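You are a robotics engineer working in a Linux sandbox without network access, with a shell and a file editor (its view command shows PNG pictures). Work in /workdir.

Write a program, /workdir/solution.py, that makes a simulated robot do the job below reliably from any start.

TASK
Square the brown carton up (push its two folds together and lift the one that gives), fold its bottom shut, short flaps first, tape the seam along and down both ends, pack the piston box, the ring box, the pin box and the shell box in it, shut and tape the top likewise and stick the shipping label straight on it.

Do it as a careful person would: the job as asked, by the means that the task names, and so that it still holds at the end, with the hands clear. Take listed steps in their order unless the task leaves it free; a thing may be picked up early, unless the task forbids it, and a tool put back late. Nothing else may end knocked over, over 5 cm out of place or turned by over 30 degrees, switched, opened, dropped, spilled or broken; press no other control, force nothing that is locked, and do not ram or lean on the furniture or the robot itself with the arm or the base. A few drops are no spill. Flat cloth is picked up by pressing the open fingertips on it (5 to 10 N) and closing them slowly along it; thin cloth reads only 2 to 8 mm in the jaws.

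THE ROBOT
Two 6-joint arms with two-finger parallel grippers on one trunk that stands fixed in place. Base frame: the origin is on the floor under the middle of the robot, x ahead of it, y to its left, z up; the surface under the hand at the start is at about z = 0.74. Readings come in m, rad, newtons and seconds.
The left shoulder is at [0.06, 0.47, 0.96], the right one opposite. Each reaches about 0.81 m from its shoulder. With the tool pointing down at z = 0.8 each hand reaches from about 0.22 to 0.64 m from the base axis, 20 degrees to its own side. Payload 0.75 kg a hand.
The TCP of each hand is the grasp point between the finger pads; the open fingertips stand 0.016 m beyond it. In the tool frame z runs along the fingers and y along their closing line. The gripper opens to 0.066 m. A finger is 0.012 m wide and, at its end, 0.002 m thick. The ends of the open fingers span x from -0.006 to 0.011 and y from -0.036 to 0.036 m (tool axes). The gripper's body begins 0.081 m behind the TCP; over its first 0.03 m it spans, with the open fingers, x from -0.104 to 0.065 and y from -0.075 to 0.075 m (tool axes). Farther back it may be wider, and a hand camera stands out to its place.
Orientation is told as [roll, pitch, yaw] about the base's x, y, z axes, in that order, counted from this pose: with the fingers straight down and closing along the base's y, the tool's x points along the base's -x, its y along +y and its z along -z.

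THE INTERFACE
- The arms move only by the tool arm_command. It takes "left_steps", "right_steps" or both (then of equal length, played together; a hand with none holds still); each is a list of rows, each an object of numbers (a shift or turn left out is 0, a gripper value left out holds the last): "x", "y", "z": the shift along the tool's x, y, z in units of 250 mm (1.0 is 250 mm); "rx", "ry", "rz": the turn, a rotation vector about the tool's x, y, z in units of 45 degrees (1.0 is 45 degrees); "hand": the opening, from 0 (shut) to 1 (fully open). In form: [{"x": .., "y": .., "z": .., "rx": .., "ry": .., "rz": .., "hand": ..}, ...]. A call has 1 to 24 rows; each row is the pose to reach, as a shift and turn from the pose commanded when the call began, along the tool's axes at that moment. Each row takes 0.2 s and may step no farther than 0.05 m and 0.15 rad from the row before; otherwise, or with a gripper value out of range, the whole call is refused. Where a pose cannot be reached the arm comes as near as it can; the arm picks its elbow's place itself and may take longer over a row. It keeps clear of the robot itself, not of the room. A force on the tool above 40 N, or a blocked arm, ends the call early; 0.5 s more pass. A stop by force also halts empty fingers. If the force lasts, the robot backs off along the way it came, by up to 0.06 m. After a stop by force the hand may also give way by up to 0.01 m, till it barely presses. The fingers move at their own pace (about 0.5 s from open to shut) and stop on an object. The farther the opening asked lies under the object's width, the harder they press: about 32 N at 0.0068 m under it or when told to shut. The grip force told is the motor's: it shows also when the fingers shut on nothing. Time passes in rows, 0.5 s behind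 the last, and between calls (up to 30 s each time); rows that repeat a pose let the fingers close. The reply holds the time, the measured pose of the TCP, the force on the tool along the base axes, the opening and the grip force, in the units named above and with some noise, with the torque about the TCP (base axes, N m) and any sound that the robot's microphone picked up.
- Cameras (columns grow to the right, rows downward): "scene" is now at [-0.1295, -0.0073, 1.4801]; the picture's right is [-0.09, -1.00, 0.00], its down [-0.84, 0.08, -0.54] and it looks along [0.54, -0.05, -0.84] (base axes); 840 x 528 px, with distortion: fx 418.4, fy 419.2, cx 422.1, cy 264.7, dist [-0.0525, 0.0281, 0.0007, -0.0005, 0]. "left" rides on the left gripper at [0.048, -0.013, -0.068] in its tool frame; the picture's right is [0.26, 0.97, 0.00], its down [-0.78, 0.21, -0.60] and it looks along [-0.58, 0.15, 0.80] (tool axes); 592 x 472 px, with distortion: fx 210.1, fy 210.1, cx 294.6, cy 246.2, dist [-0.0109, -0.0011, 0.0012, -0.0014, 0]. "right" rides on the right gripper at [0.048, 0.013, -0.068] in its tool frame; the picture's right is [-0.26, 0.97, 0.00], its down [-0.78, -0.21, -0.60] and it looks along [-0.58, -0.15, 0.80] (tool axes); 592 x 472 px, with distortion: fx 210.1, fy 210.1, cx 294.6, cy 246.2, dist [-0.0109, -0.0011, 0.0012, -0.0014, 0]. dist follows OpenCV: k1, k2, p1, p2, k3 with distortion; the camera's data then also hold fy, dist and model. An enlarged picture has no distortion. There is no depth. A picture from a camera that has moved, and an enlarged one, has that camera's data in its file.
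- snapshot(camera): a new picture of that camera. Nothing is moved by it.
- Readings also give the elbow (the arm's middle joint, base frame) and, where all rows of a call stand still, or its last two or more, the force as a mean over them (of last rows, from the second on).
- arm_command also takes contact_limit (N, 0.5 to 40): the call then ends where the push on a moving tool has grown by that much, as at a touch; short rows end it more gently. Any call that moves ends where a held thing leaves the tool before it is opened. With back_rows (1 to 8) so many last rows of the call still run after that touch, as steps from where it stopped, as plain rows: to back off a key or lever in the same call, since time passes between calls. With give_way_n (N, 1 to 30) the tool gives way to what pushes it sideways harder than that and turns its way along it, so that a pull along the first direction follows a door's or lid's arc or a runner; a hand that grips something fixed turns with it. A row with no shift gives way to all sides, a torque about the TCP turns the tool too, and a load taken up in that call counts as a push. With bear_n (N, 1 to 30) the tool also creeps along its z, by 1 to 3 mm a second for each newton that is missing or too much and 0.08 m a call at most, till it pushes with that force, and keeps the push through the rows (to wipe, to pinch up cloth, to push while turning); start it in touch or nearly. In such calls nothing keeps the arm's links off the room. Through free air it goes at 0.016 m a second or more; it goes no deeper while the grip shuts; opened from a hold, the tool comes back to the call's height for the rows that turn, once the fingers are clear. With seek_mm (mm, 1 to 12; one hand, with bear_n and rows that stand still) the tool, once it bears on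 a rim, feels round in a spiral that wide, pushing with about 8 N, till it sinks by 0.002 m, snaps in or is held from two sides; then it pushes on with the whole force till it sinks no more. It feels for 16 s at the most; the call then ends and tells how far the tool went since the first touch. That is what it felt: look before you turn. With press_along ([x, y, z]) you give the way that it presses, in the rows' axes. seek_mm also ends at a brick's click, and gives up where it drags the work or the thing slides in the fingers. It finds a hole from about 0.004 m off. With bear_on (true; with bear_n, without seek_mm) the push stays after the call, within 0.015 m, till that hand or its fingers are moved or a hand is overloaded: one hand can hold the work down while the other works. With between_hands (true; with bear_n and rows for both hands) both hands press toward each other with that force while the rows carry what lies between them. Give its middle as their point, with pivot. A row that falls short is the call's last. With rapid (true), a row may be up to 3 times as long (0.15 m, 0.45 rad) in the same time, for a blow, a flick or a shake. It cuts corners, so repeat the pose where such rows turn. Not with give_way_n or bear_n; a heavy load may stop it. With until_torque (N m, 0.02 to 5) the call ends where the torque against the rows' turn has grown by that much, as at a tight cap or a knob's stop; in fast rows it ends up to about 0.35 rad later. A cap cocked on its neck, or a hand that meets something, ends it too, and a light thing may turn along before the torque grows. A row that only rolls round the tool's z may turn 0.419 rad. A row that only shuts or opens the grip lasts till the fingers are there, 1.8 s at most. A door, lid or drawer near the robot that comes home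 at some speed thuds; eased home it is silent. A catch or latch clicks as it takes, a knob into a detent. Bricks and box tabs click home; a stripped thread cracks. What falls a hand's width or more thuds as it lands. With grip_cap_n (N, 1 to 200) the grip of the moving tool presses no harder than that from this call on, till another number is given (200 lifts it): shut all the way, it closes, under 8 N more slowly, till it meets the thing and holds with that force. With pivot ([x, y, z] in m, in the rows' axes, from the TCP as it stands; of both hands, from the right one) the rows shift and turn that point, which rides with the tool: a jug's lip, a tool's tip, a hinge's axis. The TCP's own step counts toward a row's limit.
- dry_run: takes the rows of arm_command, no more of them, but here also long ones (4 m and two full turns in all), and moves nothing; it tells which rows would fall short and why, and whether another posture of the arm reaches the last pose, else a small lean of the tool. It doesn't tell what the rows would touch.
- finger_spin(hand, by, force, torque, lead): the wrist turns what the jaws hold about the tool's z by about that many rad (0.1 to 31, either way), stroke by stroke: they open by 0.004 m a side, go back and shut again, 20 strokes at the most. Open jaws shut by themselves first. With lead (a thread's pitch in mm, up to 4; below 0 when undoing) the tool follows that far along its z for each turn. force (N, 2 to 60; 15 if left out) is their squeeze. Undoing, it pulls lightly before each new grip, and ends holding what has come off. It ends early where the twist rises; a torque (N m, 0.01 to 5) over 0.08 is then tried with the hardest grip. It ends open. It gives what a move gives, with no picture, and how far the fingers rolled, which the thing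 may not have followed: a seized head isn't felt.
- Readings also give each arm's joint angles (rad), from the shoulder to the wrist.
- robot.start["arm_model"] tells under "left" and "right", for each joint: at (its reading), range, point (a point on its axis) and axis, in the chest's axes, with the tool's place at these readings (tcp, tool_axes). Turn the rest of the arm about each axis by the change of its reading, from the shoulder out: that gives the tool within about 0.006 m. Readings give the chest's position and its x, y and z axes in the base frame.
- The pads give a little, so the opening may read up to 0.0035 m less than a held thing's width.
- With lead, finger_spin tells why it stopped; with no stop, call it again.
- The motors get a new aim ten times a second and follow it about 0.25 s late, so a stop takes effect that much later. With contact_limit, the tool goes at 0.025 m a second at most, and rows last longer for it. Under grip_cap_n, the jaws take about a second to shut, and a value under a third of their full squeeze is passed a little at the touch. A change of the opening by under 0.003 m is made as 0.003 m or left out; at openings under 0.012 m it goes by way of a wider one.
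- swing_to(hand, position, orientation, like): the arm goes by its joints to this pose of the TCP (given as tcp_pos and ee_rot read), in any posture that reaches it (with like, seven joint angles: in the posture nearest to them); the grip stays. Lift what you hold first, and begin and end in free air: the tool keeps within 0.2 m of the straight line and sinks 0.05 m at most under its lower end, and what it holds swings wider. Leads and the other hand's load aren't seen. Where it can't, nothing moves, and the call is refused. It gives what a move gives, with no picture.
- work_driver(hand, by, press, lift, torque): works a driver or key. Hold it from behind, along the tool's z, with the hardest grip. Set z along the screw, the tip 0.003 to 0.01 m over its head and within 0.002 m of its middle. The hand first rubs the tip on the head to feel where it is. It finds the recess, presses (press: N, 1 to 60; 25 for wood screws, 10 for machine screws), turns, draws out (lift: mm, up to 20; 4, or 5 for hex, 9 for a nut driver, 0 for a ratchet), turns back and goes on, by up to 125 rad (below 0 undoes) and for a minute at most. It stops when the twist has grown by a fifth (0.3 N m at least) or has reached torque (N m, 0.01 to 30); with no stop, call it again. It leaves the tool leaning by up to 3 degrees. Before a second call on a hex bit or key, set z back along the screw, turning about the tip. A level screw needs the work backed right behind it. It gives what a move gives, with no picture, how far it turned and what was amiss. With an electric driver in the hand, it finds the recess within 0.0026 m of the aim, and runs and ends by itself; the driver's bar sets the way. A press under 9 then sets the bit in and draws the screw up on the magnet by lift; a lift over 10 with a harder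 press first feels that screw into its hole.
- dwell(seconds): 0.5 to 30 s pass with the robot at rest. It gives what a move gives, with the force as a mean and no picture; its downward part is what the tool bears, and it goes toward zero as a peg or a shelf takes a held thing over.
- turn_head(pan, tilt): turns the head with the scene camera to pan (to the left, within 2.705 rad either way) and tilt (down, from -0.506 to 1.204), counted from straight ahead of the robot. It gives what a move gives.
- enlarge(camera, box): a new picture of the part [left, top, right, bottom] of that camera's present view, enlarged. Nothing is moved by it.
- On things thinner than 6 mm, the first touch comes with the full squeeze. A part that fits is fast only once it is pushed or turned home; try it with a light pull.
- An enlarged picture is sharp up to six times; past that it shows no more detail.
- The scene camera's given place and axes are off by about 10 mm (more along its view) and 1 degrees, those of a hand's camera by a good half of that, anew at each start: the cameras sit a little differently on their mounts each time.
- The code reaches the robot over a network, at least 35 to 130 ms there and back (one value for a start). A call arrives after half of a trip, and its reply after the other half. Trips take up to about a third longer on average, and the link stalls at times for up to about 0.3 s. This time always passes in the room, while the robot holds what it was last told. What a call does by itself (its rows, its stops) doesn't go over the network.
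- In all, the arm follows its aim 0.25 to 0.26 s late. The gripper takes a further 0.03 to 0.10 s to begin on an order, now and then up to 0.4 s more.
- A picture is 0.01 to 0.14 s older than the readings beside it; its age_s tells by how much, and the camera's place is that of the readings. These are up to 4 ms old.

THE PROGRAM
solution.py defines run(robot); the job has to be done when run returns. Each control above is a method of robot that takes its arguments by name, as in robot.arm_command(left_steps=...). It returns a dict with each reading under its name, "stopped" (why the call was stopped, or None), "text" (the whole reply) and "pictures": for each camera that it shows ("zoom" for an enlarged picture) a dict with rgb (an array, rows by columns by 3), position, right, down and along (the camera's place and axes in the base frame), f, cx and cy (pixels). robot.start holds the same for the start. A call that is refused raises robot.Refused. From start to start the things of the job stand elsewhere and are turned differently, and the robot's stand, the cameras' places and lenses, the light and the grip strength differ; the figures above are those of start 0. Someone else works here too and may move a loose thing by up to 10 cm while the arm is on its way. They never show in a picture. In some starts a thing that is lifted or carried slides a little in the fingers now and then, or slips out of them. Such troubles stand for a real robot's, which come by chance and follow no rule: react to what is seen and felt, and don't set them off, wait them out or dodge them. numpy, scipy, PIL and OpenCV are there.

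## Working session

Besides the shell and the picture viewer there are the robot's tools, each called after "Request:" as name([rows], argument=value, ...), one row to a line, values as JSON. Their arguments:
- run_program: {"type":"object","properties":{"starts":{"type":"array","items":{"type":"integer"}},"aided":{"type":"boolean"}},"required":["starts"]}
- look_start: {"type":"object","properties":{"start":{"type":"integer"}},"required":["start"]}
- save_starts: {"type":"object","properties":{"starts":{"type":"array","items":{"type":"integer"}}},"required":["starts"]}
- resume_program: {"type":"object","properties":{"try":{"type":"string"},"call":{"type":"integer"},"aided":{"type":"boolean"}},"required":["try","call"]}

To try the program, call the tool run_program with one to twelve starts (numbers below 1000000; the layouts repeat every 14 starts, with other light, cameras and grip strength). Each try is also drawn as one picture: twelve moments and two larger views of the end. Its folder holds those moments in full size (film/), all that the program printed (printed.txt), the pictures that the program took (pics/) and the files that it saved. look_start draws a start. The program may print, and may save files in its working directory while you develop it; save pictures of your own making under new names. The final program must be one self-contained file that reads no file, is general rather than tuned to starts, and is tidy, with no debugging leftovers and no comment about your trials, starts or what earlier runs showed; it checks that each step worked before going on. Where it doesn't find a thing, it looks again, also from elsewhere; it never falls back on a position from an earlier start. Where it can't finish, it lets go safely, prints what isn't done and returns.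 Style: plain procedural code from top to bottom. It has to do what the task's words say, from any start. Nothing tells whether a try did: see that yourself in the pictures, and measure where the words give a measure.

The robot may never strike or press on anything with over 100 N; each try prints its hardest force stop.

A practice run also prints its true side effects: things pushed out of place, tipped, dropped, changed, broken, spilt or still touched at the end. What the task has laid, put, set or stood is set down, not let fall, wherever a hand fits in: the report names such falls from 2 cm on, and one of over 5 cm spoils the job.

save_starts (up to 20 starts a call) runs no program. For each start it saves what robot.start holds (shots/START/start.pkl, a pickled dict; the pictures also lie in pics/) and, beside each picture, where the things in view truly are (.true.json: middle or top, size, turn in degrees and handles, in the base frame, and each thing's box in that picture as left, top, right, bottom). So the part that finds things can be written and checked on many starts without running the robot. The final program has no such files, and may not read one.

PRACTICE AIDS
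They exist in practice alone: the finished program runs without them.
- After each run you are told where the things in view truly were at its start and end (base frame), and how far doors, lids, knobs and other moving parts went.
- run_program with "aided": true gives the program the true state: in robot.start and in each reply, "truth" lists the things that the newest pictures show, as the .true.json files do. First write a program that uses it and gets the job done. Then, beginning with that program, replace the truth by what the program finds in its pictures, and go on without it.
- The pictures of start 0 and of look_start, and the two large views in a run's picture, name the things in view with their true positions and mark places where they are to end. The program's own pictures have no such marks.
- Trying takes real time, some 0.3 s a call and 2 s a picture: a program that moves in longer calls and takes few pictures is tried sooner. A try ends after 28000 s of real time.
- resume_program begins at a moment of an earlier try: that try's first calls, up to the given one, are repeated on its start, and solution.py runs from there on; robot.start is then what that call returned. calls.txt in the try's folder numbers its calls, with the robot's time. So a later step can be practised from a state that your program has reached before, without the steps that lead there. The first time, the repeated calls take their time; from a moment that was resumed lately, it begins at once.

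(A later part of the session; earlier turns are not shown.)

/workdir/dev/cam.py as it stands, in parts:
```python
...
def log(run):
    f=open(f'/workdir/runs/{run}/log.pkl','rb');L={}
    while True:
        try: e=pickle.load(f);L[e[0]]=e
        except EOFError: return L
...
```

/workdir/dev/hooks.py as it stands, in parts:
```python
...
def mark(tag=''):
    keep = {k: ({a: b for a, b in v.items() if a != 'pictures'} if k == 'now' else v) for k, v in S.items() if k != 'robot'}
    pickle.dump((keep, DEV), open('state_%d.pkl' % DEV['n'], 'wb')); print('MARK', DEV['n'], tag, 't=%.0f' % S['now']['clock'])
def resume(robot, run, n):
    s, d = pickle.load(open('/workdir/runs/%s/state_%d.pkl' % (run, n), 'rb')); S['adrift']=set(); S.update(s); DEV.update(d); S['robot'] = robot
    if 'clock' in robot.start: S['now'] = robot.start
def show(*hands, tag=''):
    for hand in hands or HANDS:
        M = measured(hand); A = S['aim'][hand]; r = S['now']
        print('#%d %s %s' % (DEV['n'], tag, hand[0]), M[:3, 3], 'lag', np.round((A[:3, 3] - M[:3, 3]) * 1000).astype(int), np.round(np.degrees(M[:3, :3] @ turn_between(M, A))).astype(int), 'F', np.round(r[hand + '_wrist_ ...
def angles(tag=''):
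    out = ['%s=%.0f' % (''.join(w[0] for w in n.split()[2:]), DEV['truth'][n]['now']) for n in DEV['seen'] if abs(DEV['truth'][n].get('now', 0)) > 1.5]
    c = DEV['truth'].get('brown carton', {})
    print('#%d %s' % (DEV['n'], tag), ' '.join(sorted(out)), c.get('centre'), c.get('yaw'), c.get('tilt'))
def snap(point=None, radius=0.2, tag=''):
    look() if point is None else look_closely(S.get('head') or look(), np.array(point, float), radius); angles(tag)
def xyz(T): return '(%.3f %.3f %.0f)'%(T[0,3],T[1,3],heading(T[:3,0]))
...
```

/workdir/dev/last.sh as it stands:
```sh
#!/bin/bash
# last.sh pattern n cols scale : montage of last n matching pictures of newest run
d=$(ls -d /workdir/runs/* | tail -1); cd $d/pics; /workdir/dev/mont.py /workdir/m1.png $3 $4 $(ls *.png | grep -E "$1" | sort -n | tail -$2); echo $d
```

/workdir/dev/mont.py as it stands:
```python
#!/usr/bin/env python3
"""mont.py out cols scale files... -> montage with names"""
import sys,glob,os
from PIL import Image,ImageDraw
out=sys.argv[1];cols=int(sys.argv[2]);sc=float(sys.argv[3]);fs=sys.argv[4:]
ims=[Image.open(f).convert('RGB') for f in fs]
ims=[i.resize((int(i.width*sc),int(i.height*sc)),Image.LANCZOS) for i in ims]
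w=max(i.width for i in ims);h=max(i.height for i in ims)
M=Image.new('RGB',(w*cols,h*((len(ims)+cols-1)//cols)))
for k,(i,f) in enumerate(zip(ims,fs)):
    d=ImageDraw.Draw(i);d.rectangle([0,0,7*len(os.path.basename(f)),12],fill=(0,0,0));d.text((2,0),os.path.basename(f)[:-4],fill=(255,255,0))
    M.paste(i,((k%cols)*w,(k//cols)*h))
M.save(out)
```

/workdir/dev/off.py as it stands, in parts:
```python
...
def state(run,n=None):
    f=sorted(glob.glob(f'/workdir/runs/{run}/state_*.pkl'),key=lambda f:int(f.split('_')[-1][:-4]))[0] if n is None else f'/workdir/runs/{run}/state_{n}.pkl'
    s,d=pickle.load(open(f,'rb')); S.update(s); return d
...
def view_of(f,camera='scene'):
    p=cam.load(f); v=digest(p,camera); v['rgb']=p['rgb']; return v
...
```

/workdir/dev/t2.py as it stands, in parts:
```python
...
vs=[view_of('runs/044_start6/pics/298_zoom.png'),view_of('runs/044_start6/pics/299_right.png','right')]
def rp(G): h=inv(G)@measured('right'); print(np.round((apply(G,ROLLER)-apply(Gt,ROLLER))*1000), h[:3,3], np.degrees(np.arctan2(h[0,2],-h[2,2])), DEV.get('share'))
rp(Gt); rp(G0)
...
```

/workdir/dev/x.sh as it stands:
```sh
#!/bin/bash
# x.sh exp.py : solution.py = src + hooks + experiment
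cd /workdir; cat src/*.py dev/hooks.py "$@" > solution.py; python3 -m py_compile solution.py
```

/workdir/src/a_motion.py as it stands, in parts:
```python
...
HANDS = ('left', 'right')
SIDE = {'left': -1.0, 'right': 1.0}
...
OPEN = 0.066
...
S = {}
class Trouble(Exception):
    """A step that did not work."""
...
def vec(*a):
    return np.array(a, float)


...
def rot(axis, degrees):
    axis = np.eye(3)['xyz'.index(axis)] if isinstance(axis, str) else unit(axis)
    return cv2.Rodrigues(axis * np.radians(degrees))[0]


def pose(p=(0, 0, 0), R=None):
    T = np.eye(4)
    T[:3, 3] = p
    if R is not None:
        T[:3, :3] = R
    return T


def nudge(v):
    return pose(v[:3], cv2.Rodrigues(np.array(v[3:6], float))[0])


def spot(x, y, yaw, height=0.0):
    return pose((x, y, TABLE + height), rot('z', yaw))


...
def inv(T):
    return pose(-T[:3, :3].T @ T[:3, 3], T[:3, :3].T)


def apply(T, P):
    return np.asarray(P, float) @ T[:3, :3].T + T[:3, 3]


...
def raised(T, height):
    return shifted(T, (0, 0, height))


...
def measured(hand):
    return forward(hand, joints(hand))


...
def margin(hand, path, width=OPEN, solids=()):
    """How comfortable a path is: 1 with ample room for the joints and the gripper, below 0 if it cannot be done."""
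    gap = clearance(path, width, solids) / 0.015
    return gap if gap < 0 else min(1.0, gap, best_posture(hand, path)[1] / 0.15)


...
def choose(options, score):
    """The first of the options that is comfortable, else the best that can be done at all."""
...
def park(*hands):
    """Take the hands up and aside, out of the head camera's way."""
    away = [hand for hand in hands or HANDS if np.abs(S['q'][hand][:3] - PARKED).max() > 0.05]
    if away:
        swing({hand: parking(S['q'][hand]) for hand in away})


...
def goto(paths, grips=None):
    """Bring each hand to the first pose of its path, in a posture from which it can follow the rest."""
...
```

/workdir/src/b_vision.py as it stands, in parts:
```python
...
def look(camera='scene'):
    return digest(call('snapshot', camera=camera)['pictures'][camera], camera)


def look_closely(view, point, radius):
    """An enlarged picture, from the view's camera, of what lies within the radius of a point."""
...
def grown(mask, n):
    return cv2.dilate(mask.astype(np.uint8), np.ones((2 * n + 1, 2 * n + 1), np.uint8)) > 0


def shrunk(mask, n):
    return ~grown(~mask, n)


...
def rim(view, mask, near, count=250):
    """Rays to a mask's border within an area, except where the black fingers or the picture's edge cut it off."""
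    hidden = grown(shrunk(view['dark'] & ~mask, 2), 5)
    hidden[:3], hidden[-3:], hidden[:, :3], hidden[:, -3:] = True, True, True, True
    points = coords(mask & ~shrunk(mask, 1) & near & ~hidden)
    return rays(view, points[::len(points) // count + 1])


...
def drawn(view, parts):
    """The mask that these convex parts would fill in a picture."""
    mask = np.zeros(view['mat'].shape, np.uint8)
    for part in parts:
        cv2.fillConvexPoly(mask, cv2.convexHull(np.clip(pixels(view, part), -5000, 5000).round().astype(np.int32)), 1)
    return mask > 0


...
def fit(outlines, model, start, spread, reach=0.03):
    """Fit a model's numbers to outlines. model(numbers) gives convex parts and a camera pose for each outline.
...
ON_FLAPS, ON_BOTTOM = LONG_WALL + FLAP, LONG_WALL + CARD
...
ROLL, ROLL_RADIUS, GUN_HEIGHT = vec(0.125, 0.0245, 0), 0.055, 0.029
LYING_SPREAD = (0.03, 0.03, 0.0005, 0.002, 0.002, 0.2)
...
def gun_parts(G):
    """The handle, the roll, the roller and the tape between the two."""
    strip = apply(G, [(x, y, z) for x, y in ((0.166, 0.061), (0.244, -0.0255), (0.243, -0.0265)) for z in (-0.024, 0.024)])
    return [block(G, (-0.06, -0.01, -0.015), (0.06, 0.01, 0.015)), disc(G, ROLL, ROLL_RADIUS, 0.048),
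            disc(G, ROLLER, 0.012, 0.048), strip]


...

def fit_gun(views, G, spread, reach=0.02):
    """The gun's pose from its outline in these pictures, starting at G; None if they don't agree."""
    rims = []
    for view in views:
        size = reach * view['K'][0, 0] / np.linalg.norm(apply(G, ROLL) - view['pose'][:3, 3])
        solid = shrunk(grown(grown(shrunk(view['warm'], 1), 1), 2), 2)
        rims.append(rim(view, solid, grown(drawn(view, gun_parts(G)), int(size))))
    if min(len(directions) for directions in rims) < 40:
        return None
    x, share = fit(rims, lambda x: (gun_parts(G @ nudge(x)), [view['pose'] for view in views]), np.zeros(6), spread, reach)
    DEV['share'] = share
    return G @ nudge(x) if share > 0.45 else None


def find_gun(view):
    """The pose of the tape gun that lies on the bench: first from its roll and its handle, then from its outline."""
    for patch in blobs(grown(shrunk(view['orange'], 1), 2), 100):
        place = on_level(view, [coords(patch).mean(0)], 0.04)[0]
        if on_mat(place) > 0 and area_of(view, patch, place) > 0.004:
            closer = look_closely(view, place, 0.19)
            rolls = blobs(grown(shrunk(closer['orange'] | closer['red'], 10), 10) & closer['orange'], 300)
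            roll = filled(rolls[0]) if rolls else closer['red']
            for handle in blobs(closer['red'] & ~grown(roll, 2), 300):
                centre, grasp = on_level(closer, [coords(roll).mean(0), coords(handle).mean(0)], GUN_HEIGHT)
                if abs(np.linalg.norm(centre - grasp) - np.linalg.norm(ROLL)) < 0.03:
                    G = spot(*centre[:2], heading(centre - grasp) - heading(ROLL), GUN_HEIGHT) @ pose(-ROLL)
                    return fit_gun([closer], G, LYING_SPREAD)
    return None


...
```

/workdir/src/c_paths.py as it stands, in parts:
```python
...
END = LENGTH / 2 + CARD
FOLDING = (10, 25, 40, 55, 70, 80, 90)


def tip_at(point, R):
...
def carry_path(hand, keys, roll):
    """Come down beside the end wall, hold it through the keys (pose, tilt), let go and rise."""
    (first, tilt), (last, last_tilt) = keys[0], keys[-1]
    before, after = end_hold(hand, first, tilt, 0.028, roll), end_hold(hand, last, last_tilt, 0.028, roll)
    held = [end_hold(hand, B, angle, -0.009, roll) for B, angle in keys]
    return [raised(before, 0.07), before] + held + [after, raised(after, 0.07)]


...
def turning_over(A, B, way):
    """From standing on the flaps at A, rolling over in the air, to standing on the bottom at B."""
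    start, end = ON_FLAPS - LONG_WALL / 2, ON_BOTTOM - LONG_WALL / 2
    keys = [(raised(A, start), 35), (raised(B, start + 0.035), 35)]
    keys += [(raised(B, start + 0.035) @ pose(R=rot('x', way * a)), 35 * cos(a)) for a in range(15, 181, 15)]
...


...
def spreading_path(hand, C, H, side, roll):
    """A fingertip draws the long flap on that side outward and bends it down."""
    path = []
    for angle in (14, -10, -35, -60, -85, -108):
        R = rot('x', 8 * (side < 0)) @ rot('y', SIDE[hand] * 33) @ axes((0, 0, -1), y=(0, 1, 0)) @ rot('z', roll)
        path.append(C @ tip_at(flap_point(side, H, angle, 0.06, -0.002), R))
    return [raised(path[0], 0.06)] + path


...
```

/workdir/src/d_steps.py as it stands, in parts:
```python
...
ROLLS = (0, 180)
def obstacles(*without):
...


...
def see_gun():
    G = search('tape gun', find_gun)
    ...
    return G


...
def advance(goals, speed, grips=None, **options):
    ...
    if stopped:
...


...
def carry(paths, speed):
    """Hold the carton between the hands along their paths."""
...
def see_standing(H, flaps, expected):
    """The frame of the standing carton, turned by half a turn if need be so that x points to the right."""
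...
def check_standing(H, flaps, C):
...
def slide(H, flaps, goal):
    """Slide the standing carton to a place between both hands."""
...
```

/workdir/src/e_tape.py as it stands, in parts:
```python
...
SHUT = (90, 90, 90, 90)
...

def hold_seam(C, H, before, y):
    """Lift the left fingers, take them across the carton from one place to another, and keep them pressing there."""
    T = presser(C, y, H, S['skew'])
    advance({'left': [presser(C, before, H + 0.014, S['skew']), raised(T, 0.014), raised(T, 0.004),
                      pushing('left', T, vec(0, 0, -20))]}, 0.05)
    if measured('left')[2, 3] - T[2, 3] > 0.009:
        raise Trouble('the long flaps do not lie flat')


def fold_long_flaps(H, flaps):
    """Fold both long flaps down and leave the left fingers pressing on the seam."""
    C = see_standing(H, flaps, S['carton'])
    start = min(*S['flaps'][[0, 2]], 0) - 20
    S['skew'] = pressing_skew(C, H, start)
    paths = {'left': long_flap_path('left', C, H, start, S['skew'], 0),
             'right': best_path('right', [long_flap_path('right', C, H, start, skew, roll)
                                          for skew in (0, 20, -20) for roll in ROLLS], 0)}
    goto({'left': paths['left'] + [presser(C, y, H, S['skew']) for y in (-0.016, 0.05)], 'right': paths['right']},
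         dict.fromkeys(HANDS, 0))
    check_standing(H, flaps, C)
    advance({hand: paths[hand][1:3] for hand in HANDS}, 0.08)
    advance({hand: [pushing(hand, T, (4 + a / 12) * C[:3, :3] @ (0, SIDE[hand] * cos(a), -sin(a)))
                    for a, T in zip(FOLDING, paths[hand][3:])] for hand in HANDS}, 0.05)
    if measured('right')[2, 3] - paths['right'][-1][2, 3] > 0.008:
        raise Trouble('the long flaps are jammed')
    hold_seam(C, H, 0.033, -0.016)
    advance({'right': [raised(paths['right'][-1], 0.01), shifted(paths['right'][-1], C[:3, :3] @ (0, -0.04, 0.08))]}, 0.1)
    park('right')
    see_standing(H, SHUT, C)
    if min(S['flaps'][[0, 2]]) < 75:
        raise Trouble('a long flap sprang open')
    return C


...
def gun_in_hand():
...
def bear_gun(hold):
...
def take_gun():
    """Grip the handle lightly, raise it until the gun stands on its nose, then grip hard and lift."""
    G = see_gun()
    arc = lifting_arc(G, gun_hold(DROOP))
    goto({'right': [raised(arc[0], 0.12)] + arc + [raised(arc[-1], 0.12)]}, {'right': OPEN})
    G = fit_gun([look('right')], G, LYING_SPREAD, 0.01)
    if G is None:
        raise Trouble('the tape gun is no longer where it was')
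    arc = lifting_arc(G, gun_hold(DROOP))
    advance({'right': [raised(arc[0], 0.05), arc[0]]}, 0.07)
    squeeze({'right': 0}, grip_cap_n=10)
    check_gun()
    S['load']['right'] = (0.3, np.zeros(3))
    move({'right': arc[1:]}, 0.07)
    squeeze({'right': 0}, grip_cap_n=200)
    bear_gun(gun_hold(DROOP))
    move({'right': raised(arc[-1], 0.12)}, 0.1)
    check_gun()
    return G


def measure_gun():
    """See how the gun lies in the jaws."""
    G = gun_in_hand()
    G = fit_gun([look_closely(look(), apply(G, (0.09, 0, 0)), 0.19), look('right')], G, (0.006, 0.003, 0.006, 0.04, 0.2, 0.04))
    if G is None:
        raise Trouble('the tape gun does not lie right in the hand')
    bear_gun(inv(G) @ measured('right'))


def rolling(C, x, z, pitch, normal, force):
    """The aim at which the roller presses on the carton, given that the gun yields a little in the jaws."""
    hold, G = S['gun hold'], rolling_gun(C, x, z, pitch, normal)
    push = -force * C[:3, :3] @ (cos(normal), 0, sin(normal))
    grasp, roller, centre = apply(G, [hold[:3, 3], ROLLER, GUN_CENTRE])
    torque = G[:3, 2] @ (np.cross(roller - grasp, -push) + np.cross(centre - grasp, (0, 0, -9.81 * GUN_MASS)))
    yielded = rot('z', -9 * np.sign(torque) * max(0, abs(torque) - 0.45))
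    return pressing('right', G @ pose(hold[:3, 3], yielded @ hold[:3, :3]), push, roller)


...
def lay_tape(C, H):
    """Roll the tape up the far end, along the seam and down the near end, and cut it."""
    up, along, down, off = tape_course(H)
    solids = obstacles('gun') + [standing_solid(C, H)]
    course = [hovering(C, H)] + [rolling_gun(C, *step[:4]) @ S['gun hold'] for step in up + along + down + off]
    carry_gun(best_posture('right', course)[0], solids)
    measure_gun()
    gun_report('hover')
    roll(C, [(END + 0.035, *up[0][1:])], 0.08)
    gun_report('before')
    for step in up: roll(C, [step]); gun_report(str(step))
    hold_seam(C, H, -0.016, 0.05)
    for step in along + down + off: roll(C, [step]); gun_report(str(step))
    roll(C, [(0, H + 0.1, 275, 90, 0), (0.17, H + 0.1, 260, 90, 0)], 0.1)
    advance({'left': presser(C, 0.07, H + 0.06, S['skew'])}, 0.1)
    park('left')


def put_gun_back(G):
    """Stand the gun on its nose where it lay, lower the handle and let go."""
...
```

View /workdir/m1.png

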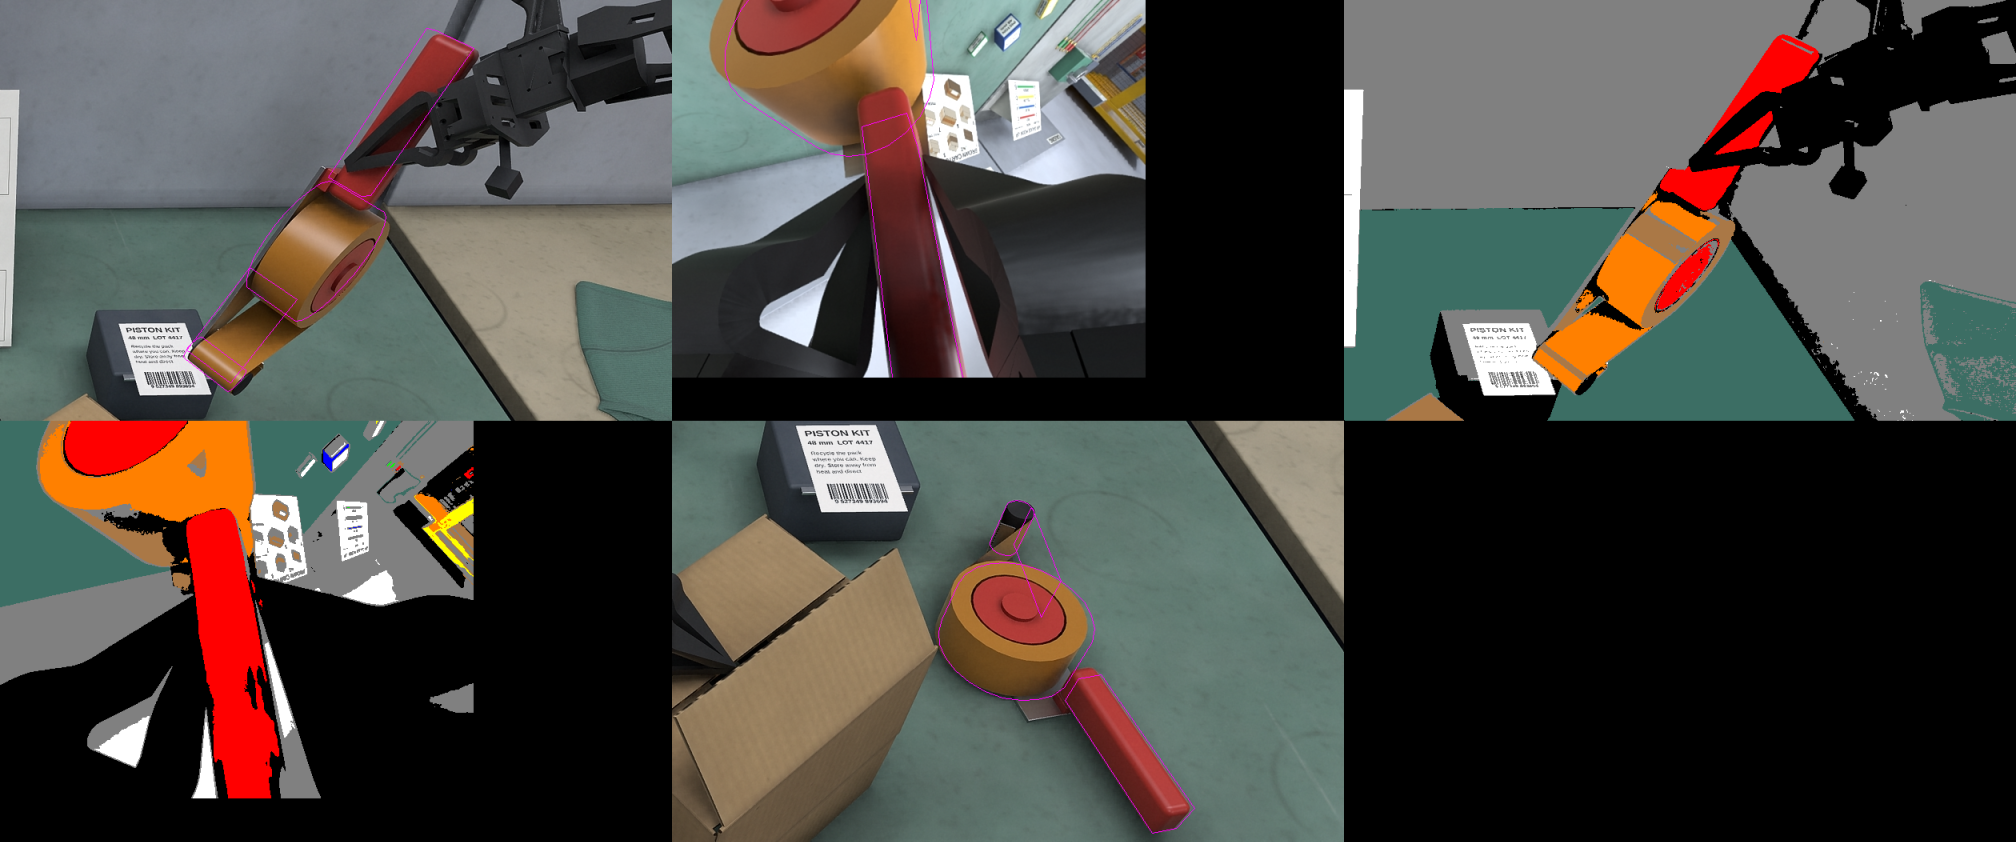

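```bash
cd /workdir; sed -i 's/^def rp(G): h=/def rp(G):\n  if G is None: return print(None, DEV.get("share"))\n  h=/' dev/t2.py; python3 dev/t2.py
```

```text
[0. 0. 0.] [ 0.032  0.    -0.   ] 49.4262223285032 None
[ -9. -10.   5.] [ 0.038 -0.     0.002] 45.0 None
[ 1. -5. -3.] [ 0.031 -0.002 -0.006] 50.092227571771474 0.7767857142857143
None 0.29523809523809524
[ 1. -5. -4.] [ 0.031 -0.002 -0.006] 50.151743822027214 0.7767857142857143
None 0.3394495412844037
None 0.32407407407407407
None 0.1469387755102041
[-18.   5.  15.] [ 0.039  0.005 -0.008] 48.42412167993003 0.47737556561085975
None 0.2300469483568075
None 0.44989339019189767Traceback (most recent call last):
  File "/workdir/dev/t2.py", line 16, in <module>
    t=[overlay(v,gun_parts(G)) for v in vs]+[np.dstack([v['warm']]*3).astype(np.uint8)*255 for v in vs]
                 ~~~~~~~~~^^^
  File "/workdir/src/b_vision.py", line 378, in gun_parts
    strip = apply(G, [(x, y, z) for x, y in ((0.166, 0.061), (0.244, -0.0255), (0.243, -0.0265)) for z in (-0.024, 0.024)])
  File "/workdir/src/a_motion.py", line 84, in apply
    return np.asarray(P, float) @ T[:3, :3].T + T[:3, 3]
                                  ~^^^^^^^^
TypeError: 'NoneType' object is not subscriptable
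```

View /workdir/m1.png

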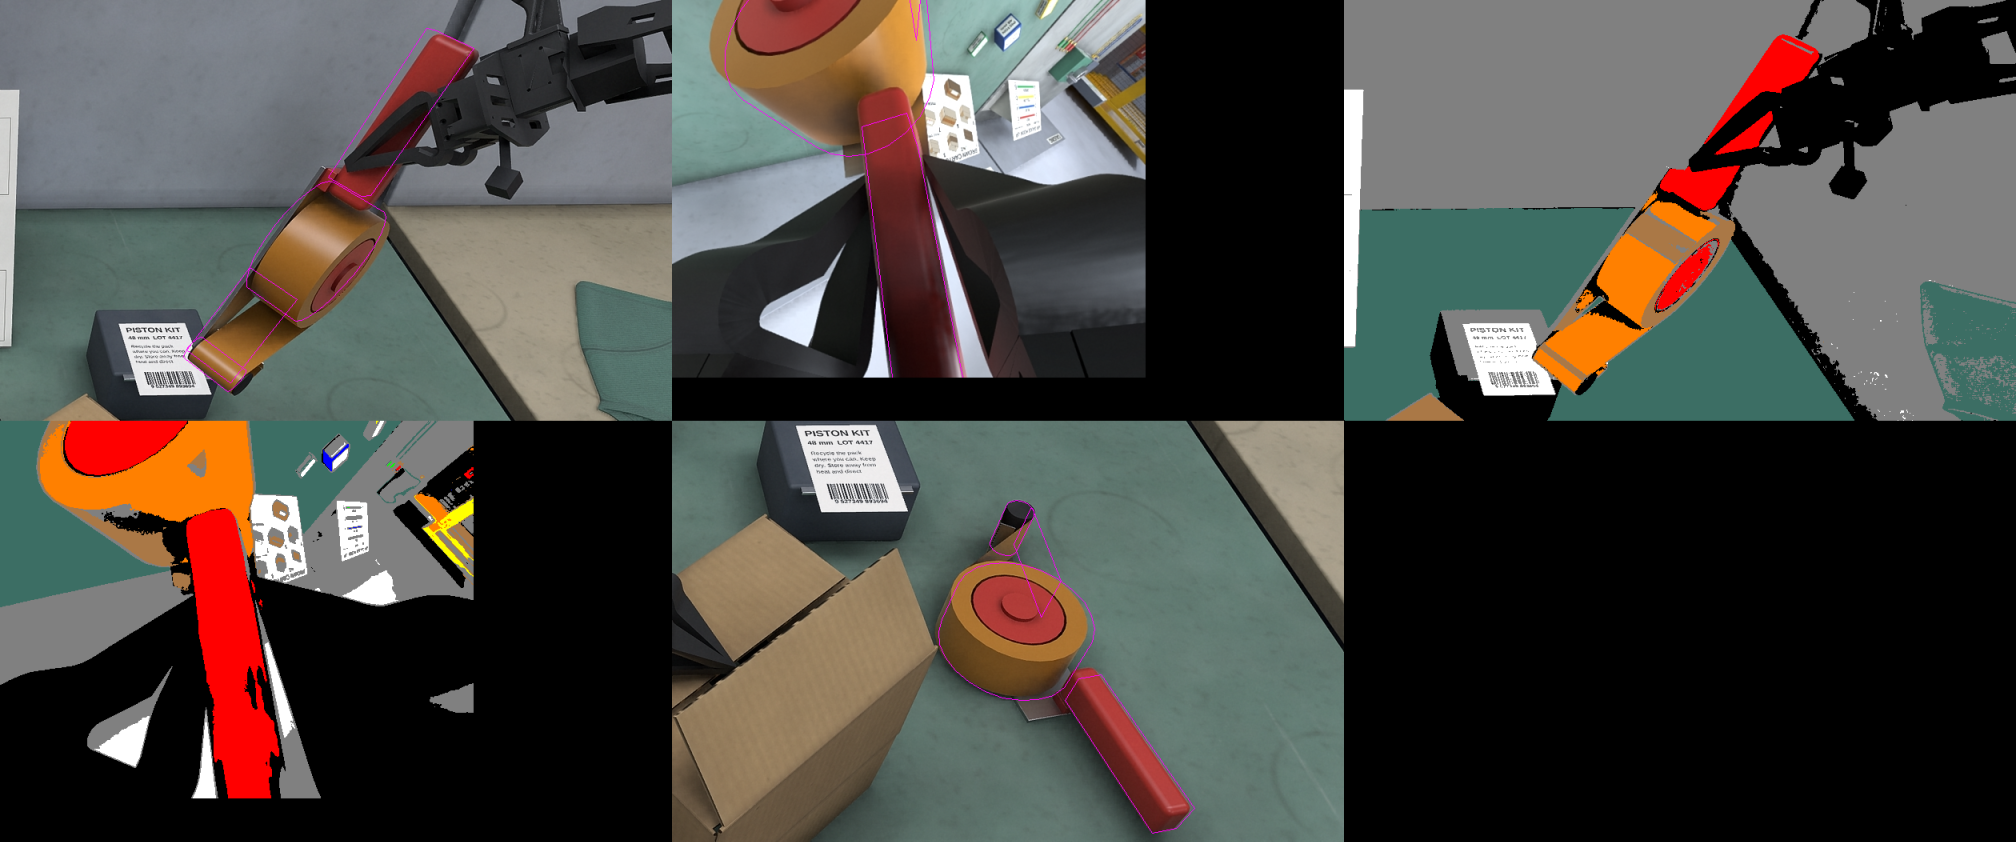

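```bash
cd /workdir; python3 - <<'E'
p='src/b_vision.py'; s=open(p).read()
a=s.index('def fit_gun'); b=s.index('def find_gun')
s=s[:a]+'''def fit_gun(view, G, spread, reach=0.02):
    """The gun's pose from its outline in a picture, starting at G; None if they don't agree."""
    size = reach * view['K'][0, 0] / np.linalg.norm(apply(G, ROLL) - view['pose'][:3, 3])
    solid = shrunk(grown(shrunk(view['warm'], 1), 3), 2)
    directions = rim(view, solid, grown(drawn(view, gun_parts(G)), int(size)))
    if len(directions) < 40:
        return None
    x, share = fit([directions], lambda x: (gun_parts(G @ nudge(x)), [view['pose']]), np.zeros(6), spread, reach)
    DEV['share'] = share
    return G @ nudge(x) if share > 0.55 else None


'''+s[b:]
s=s.replace("return fit_gun([closer], G, LYING_SPREAD)","return fit_gun(closer, G, LYING_SPREAD, 0.012)")
open(p,'w').write(s)
p='src/e_tape.py'; s=open(p).read()
s=s.replace("fit_gun([look('right')], G, LYING_SPREAD, 0.01)","fit_gun(look('right'), G, LYING_SPREAD, 0.01)")
a=s.index('def measure_gun'); b=s.index('def rolling(')
s=s[:a]+'''def measure_gun():
    """See how the gun lies in the jaws."""
    view, hold = look_closely(look(), apply(gun_in_hand(), (0.09, 0, 0)), 0.19), S['gun hold']
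    for turn in (0, -10, 10, -20, 20):
        guess = measured('right') @ inv(pose(hold[:3, 3], rot('y', turn) @ hold[:3, :3]))
        G = fit_gun(view, guess, (0.008, 0.003, 0.008, 0.04, 0.2, 0.04), 0.025)
        if G is not None:
            return bear_gun(inv(G) @ measured('right'))
    raise Trouble('the tape gun does not lie right in the hand')


'''+s[b:]
open(p,'w').write(s)
E
cat > dev/t2.py <<'E'
exec(open('/workdir/dev/off.py').read())
DEV=state('044_start6',247)
v=view_of('runs/043_start6/pics/287_zoom.png'); G=fit_gun(v,spot(0.338,-0.472,10,GUN_HEIGHT),LYING_SPREAD,0.012); print(G[:3,3],DEV['share'])
L=cam.log('043_start6');k=max(i for i in L if 'clock' in L[i][3]); S['now']=L[k][3]; S.update(L[k][4])
v=view_of('runs/043_start6/pics/290_right.png','right'); G=fit_gun(v,G,LYING_SPREAD,0.01); print(G,DEV['share'])
E
python3 dev/t2.py
cat > dev/e1.py <<'E'
def run(robot):
    resume(robot,'044_start6',247)
    H=ON_FLAPS; C=S['carton']; G=S['G']
    lay_tape(C,H); mark('taped')
    put_gun_back(G); print(xyz(see_gun())); snap(apply(C,(0,0,H)),0.16); mark('back')
E
dev/x.sh dev/e1.py
```

```text
[ 0.342 -0.469  0.769] 0.7611940298507462
[[ 0.983 -0.184  0.     0.343]
 [ 0.184  0.983  0.    -0.471]
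 [-0.    -0.     1.     0.769]
 [ 0.     0.     0.     1.   ]] 0.8181818181818182
```

Request:
resume_program(try="044_start6", call=247, aided=true)

```text
start 6: the program ran to its end; ended at 526 s after 55 calls; force stops 0; side effects: none; picture: runs/045_start6/film.png
truly, at the start (base frame, m): brown carton middle [0.415, 0.035, 0.742], turned -90.0 degrees; piston box middle [0.56, 0.275, 0.766], turned -33.0 degrees; brown carton inside top [0.37, 0.035, 0.818], turned -90.0 degrees; ring box middle [0.335, 0.339, 0.75], turned -177.0 degrees; pin box middle [0.611, 0.187, 0.752], turned -18.0 degrees; shell box middle [0.448, 0.37, 0.754], turned -120.0 degrees; shipping label middle [0.615, -0.31, 0.815], turned -90.0 degrees; brown carton back bottom flap middle [0.326, -0.115, 0.751], turned to 0.0 degrees (shut 90.0, open 0.0); brown carton back wall middle [0.415, -0.115, 0.751], turned to 178.0 degrees (shut 90.0, open 0.0); brown carton front bottom flap middle [0.326, 0.035, 0.742], turned to 0.0 degrees (shut 90.0, open 0.0); brown carton left bottom flap middle [0.33, 0.065, 0.748], turned to 0.0 degrees (shut 90.0, open 0.0); brown carton left wall middle [0.415, 0.065, 0.748], turned to 2.0 degrees (shut 90.0, open 0.0); brown carton back top flap middle [0.504, -0.115, 0.751], turned to 0.0 degrees (shut 90.0, open 0.0); brown carton front top flap middle [0.504, 0.035, 0.742], turned to 0.0 degrees (shut 90.0, open 0.0); brown carton left top flap middle [0.5, 0.065, 0.748], turned to 0.0 degrees (shut 90.0, open 0.0); label feeder middle [0.641, -0.31, 0.777], turned -90.0 degrees
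truly, at the end (base frame, m): brown carton middle [0.277, -0.184, 0.866], turned -53.0 degrees; piston box middle [0.56, 0.275, 0.766], turned -33.0 degrees; brown carton inside top [0.338, -0.138, 0.911], turned -53.0 degrees; ring box middle [0.366, 0.398, 0.75], turned 32.0 degrees; pin box middle [0.611, 0.187, 0.752], turned -18.0 degrees; shell box middle [0.469, 0.404, 0.754], turned 36.0 degrees; shipping label middle [0.615, -0.31, 0.815], turned -90.0 degrees; brown carton right bottom flap middle [0.38, -0.194, 0.906], turned to 100.5 degrees (shut 90.0, open 0.0); brown carton front bottom flap middle [0.307, -0.161, 0.917], turned to 90.9 degrees (shut 90.0, open 0.0); brown carton right wall middle [0.403, -0.225, 0.866], turned to 89.3 degrees (shut 90.0, open 0.0); brown carton back bottom flap middle [0.37, -0.117, 0.917], turned to 90.9 degrees (shut 90.0, open 0.0); brown carton left bottom flap middle [0.297, -0.083, 0.906], turned to 100.9 degrees (shut 90.0, open 0.0); brown carton back wall middle [0.401, -0.094, 0.866], turned to 90.7 degrees (shut 90.0, open 0.0)
truly, parts that move: brown carton back bottom flap turns from 90 (shut) to 0 (open) degrees: 0 at the start, 0 to 90.9 on the way, 90.9 at the end; brown carton back wall turns from 90 (shut) to 0 (open) degrees: 178 at the start, 90.7 to 178 on the way, 90.7 at the end; brown carton front bottom flap turns from 90 (shut) to 0 (open) degrees: 0 at the start, 0 to 91.5 on the way, 90.9 at the end; brown carton left bottom flap turns from 90 (shut) to 0 (open) degrees: 0 at the start, 0 to 112.2 on the way, 100.9 at the end; brown carton left wall turns from 90 (shut) to 0 (open) degrees: 2 at the start, 2 to 89.3 on the way, 89.3 at the end; brown carton back top flap turns from 90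 (shut) to 0 (open) degrees: 0 at the start, -5.1 to 0.1 on the way, -0.3 at the end; brown carton front top flap turns from 90 (shut) to 0 (open) degrees: 0 at the start, 0 to 6.4 on the way, 1.3 at the end; brown carton left top flap turns from 90 (shut) to 0 (open) degrees: 0 at the start, -0.1 to 0 on the way, -0.1 at the end
7920000000000003, 275, 90, 7) roller [-68   1 189] believed [-58  -2 190] phi 274 side 0 twist 2 droop 51 [0.275, -0.185, 0.866] -53.0
  #268 roll: heard: rip
#268 (-0.09, 0.17920000000000003, 275, 90, 7) roller [-94   2 189] believed [-85  -2 189] phi 274 side 0 twist 0 droop 51 [0.275, -0.185, 0.866] -53.0
#269 (-0.1, 0.17920000000000003, 290, 90, 6) roller [-117   -1  183] believed [-107   -5  185] phi 287 side 0 twist 0 droop 51 [0.275, -0.185, 0.866] -53.0
#270 (-0.1, 0.17920000000000003, 305, 90, 2) roller [-113    3  185] believed [-104   -2  189] phi 303 side 1 twist -1 droop 51 [0.275, -0.185, 0.866] -53.0
#271 (-0.12069999999999999, 0.17920000000000003, 320, 135, 0) roller [-137    3  182] believed [-131   -1  187] phi 318 side 1 twist -0 droop 51 [0.275, -0.185, 0.866] -53.0
#272 (-0.1117, 0.16920000000000002, 325, 180, 0) roller [-131   -1  161] believed [-124   -3  168] phi 324 side 0 twist 0 droop 51 [0.275, -0.185, 0.866] -53.0
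#273 (-0.10869999999999999, 0.16720000000000002, 325, 180, 4) roller [-122    3  166] believed [-111   -1  177] phi 326 side 1 twist -1 droop 51 [0.275, -0.185, 0.866] -53.0
  #274 roll: heard: rip
#274 (-0.10869999999999999, 0.15720000000000003, 325, 180, 5.5) roller [-121    4  150] believed [-103    0  171] phi 325 side 0 twist -1 droop 51 [0.275, -0.185, 0.866] -53.0
  #275 roll: heard: rip
#275 (-0.10869999999999999, 0.13720000000000002, 325, 180, 5.5) roller [-122    4  132] believed [-104    1  155] phi 324 side 0 twist -1 droop 51 [0.275, -0.185, 0.866] -53.0
#276 (-0.10869999999999999, 0.11520000000000002, 325, 180, 5.5) roller [-121    5  113] believed [-102    3  135] phi 324 side 1 twist -0 droop 51 [0.275, -0.185, 0.866] -53.0
#277 (-0.1127, 0.12720000000000004, 322, 180, 0) roller [-144    3  109] believed [-124    0  127] phi 316 side 1 twist -1 droop 51 [0.275, -0.185, 0.866] -53.0
#278 (-0.12069999999999999, 0.17720000000000002, 310, 180, 0) roller [-155    4  163] believed [-131    1  177] phi 304 side 1 twist -1 droop 51 [0.275, -0.185, 0.866] -53.0
  #279 roll: heard: snap
#279 (-0.12069999999999999, 0.25220000000000004, 290, 180, 0) roller [-162    8  248] believed [-135    1  253] phi 283 side 2 twist 0 droop 52 [0.275, -0.185, 0.866] -53.0
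MARK 282 taped t=500
#286 over home roller [421  22 145] believed [425  26 151] phi 292 side 32 twist 29 droop 52 [0.277, -0.184, 0.866] -53.0
(0.338 -0.469 8)
#302  bbf=91 bw=91 fbf=91 lbf=101 rbf=100 rw=89 [0.277, -0.184, 0.866] -53.0 90
MARK 302 back t=526
```

```bash
cd /workdir; cut -c1-170 runs/045_start6/printed.txt | head -36; dev/last.sh "zoom" 2 2 1
```

```text
#251 hover roller [201  17 206] believed [205  14 203] phi 250 side 5 twist -0 droop 50 [0.272, -0.188, 0.866] -53.0
#252 before roller [154  -1 124] believed [155  -1 118] phi 209 side -1 twist 1 droop 49 [0.272, -0.188, 0.866] -53.0
#253 (0.13069999999999998, 0.11920000000000003, 210, 0, 0) roller [140   1 122] believed [142   0 116] phi 209 side -1 twist 1 droop 49 [0.272, -0.188, 0.866] -53.0
  #254 roll: heard: rip
#254 (0.10869999999999999, 0.11920000000000003, 210, 0, 5.5) roller [121   0 129] believed [122   1 124] phi 207 side -1 twist 1 droop 49 [0.272, -0.188, 0.866] -53.0
  #255 roll: heard: rip
#255 (0.10869999999999999, 0.13720000000000002, 210, 0, 5.5) roller [121   0 139] believed [120  -1 140] phi 209 side -1 twist 1 droop 49 [0.272, -0.187, 0.866] -53.0
  #256 roll: heard: rip
#256 (0.10869999999999999, 0.15720000000000003, 210, 0, 5.5) roller [120   1 158] believed [120  -1 161] phi 209 side -1 twist 0 droop 49 [0.272, -0.187, 0.866] -53.0
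  #257 roll: heard: rip
#257 (0.10869999999999999, 0.17720000000000002, 210, 0, 5.5) roller [112   1 184] believed [112  -3 187] phi 208 side -1 twist -2 droop 50 [0.272, -0.187, 0.866] -53.0
#258 (0.10869999999999999, 0.18920000000000003, 210, 0, 5.5) roller [110  -3 196] believed [109  -4 197] phi 208 side -2 twist 0 droop 49 [0.272, -0.187, 0.866] -53.0
#259 (0.10869999999999999, 0.20120000000000002, 210, 0, 5.5) roller [111  -1 207] believed [110  -3 209] phi 208 side -2 twist 0 droop 49 [0.272, -0.187, 0.866] -53.0
#260 (0.097, 0.17920000000000003, 240, 90, 2) roller [ 95   3 191] believed [ 97   1 189] phi 240 side -0 twist 0 droop 50 [0.272, -0.187, 0.866] -53.0
#261 (0.097, 0.17920000000000003, 265, 90, 7) roller [ 89   3 189] believed [ 96  -2 188] phi 264 side -0 twist 1 droop 51 [0.272, -0.187, 0.866] -53.0
  #262 roll: heard: rip
#262 (0.08, 0.17920000000000003, 270, 90, 7) roller [ 71   1 189] believed [ 81  -3 188] phi 268 side 0 twist 1 droop 51 [0.272, -0.187, 0.866] -53.0
  #263 roll: heard: rip
#263 (0.06, 0.17920000000000003, 270, 90, 7) roller [ 54   3 190] believed [ 64  -4 188] phi 269 side 0 twist -1 droop 51 [0.272, -0.187, 0.866] -53.0
  #265 roll: heard: rip, rip
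#265 (0.02, 0.17920000000000003, 275, 90, 7) roller [ 13   4 189] believed [ 23  -2 189] phi 274 side 0 twist -0 droop 51 [0.275, -0.185, 0.866] -53.0
  #266 roll: heard: rip
#266 (-0.02, 0.17920000000000003, 275, 90, 7) roller [-26   2 189] believed [-17  -2 190] phi 274 side 0 twist 2 droop 51 [0.275, -0.185, 0.866] -53.0
  #267 roll: heard: rip
#267 (-0.06, 0.17920000000000003, 275, 90, 7) roller [-68   1 189] believed [-58  -2 190] phi 274 side 0 twist 2 droop 51 [0.275, -0.185, 0.866] -53.0
  #268 roll: heard: rip
#268 (-0.09, 0.17920000000000003, 275, 90, 7) roller [-94   2 189] believed [-85  -2 189] phi 274 side 0 twist 0 droop 51 [0.275, -0.185, 0.866] -53.0
#269 (-0.1, 0.17920000000000003, 290, 90, 6) roller [-117   -1  183] believed [-107   -5  185] phi 287 side 0 twist 0 droop 51 [0.275, -0.185, 0.866] -53.0
#270 (-0.1, 0.17920000000000003, 305, 90, 2) roller [-113    3  185] believed [-104   -2  189] phi 303 side 1 twist -1 droop 51 [0.275, -0.185, 0.866] -53.0
#271 (-0.12069999999999999, 0.17920000000000003, 320, 135, 0) roller [-137    3  182] believed [-131   -1  187] phi 318 side 1 twist -0 droop 51 [0.275, -0.185, 0.866] -5
#272 (-0.1117, 0.16920000000000002, 325, 180, 0) roller [-131   -1  161] believed [-124   -3  168] phi 324 side 0 twist 0 droop 51 [0.275, -0.185, 0.866] -53.0
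#273 (-0.10869999999999999, 0.16720000000000002, 325, 180, 4) roller [-122    3  166] believed [-111   -1  177] phi 326 side 1 twist -1 droop 51 [0.275, -0.185, 0.866] -5
  #274 roll: heard: rip
#274 (-0.10869999999999999, 0.15720000000000003, 325, 180, 5.5) roller [-121    4  150] believed [-103    0  171] phi 325 side 0 twist -1 droop 51 [0.275, -0.185, 0.866] 
  #275 roll: heard: rip
#275 (-0.10869999999999999, 0.13720000000000002, 325, 180, 5.5) roller [-122    4  132] believed [-104    1  155] phi 324 side 0 twist -1 droop 51 [0.275, -0.185, 0.866] 
/workdir/runs/045_start6
```

View /workdir/m1.png

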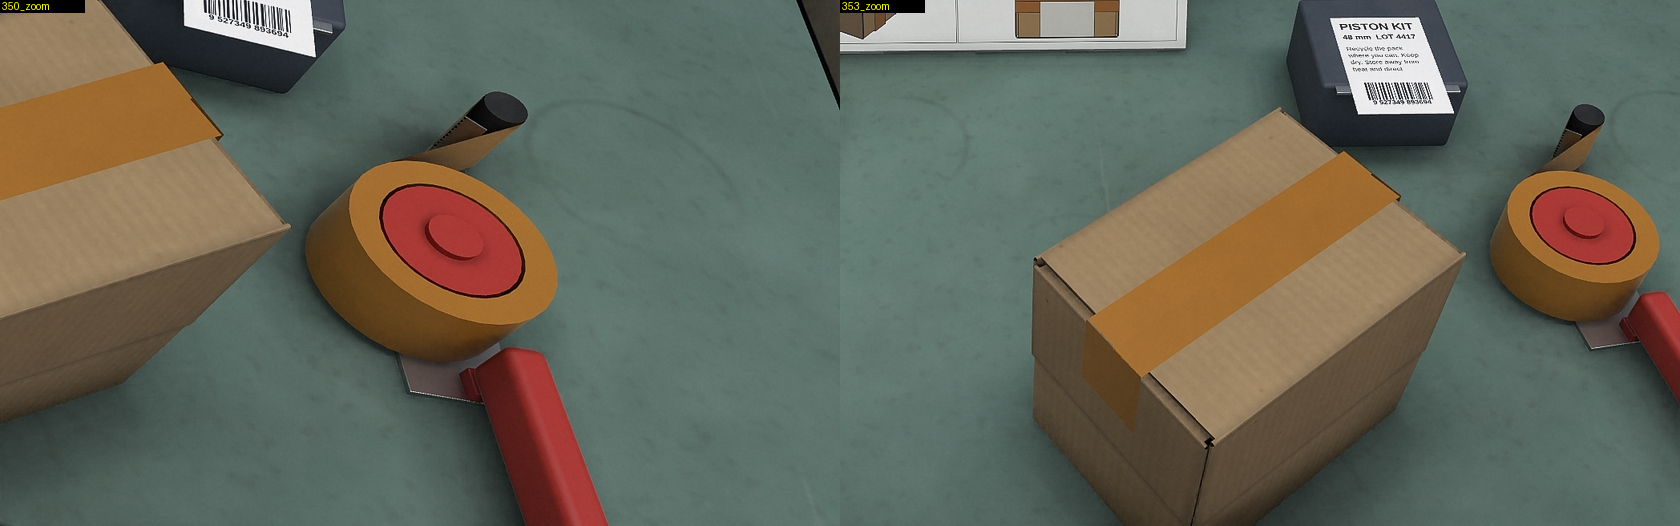

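```bash
cd /workdir; python3 - <<'E'
p='src/e_tape.py'; s=open(p).read()
s=s.replace('''def hold_seam(C, H, before, y):''','''def hold_seam(C, H, before, y, force):''').replace("vec(0, 0, -20))]}","vec(0, 0, -force))]}")
s=s.replace("hold_seam(C, H, 0.033, -0.016)","hold_seam(C, H, 0.033, -0.016, 12)").replace("hold_seam(C, H, -0.016, 0.05)","hold_seam(C, H, -0.016, 0.05, 20)")
open(p,'w').write(s)
p='src/b_vision.py'; s=open(p).read()
s=s.replace('''                    return fit_gun(closer, G, LYING_SPREAD, 0.012)
''','''                    G = fit_gun(closer, G, LYING_SPREAD, 0.012)
                    if G is not None:
                        return G
''')
open(p,'w').write(s)
p='src/c_paths.py'; s=open(p).read()
s=s.replace("for angle in (14, -10, -35, -60, -85, -108):","for angle in SPREADING:")
s=s.replace("FOLDING = (10, 25, 40, 55, 70, 80, 90)\n","FOLDING = (10, 25, 40, 55, 70, 80, 90)\nSPREADING = (14, -10, -35, -60, -85, -105, -125)\n")
open(p,'w').write(s)
E
cat > src/f_pack.py <<'E'


# ---------------------------------------------------------------- turning over and packing

def turn_over():
    C = see_standing(ON_FLAPS, SHUT, S['carton'])
    options = [{hand: carry_path(hand, turning_over(C, S['packing'], way), roll) for hand, roll in zip(HANDS, rolls)}
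               for way in (1, -1) for rolls in itertools.product(ROLLS, ROLLS)]
    paths = choose(options, lambda paths: min(margin(hand, paths[hand], OPEN, obstacles()) for hand in HANDS))
    goto(paths, dict.fromkeys(HANDS, 0.06))
    check_standing(ON_FLAPS, SHUT, C)
    carry(paths, 0.08)
    see_standing(ON_BOTTOM, (0, 0, 0, 0), S['packing'])


def spread_long_flaps():
    """Bend the long flaps outward to make room for the hand."""
    C = see_standing(ON_BOTTOM, S['flaps'], S['carton'])
    options = [{hand: spreading_path(hand, C, ON_BOTTOM, side * SIDE[hand], roll) for hand, roll in zip(HANDS, rolls)}
               for side in (1, -1) for rolls in itertools.product(ROLLS, ROLLS)]
    paths = choose(options, lambda paths: min(margin(hand, paths[hand], 0, obstacles()) for hand in HANDS))
    goto(paths, dict.fromkeys(HANDS, 0))
    check_standing(ON_BOTTOM, S['flaps'], C)
    advance({hand: paths[hand][1] for hand in HANDS}, 0.06)
    for k in range(2, len(SPREADING) + 1):
        advance({hand: paths[hand][k] for hand in HANDS}, 0.06); show(); angles()
    advance({hand: [paths[hand][-3], raised(paths[hand][-4], 0.08)] for hand in HANDS}, 0.08)
    park()
    see_standing(ON_BOTTOM, (-55, 0, -55, 0), C)
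E
cat > dev/e1.py <<'E'
def rep(t):
    C=S['carton']; print(t, xyz(C), 'flaps', S['flaps'], 'shear %.1f'%S['shear']); angles()
def run(robot):
    resume(robot,'045_start6',302)
    slide(ON_FLAPS,SHUT,S['packing']); rep('slid'); mark()
    turn_over(); rep('flipped'); mark()
    spread_long_flaps(); rep('spread'); mark()
    snap((0.66,0.02,0.86),0.16)
E
dev/x.sh dev/e1.py
```

```text
(no output)
```

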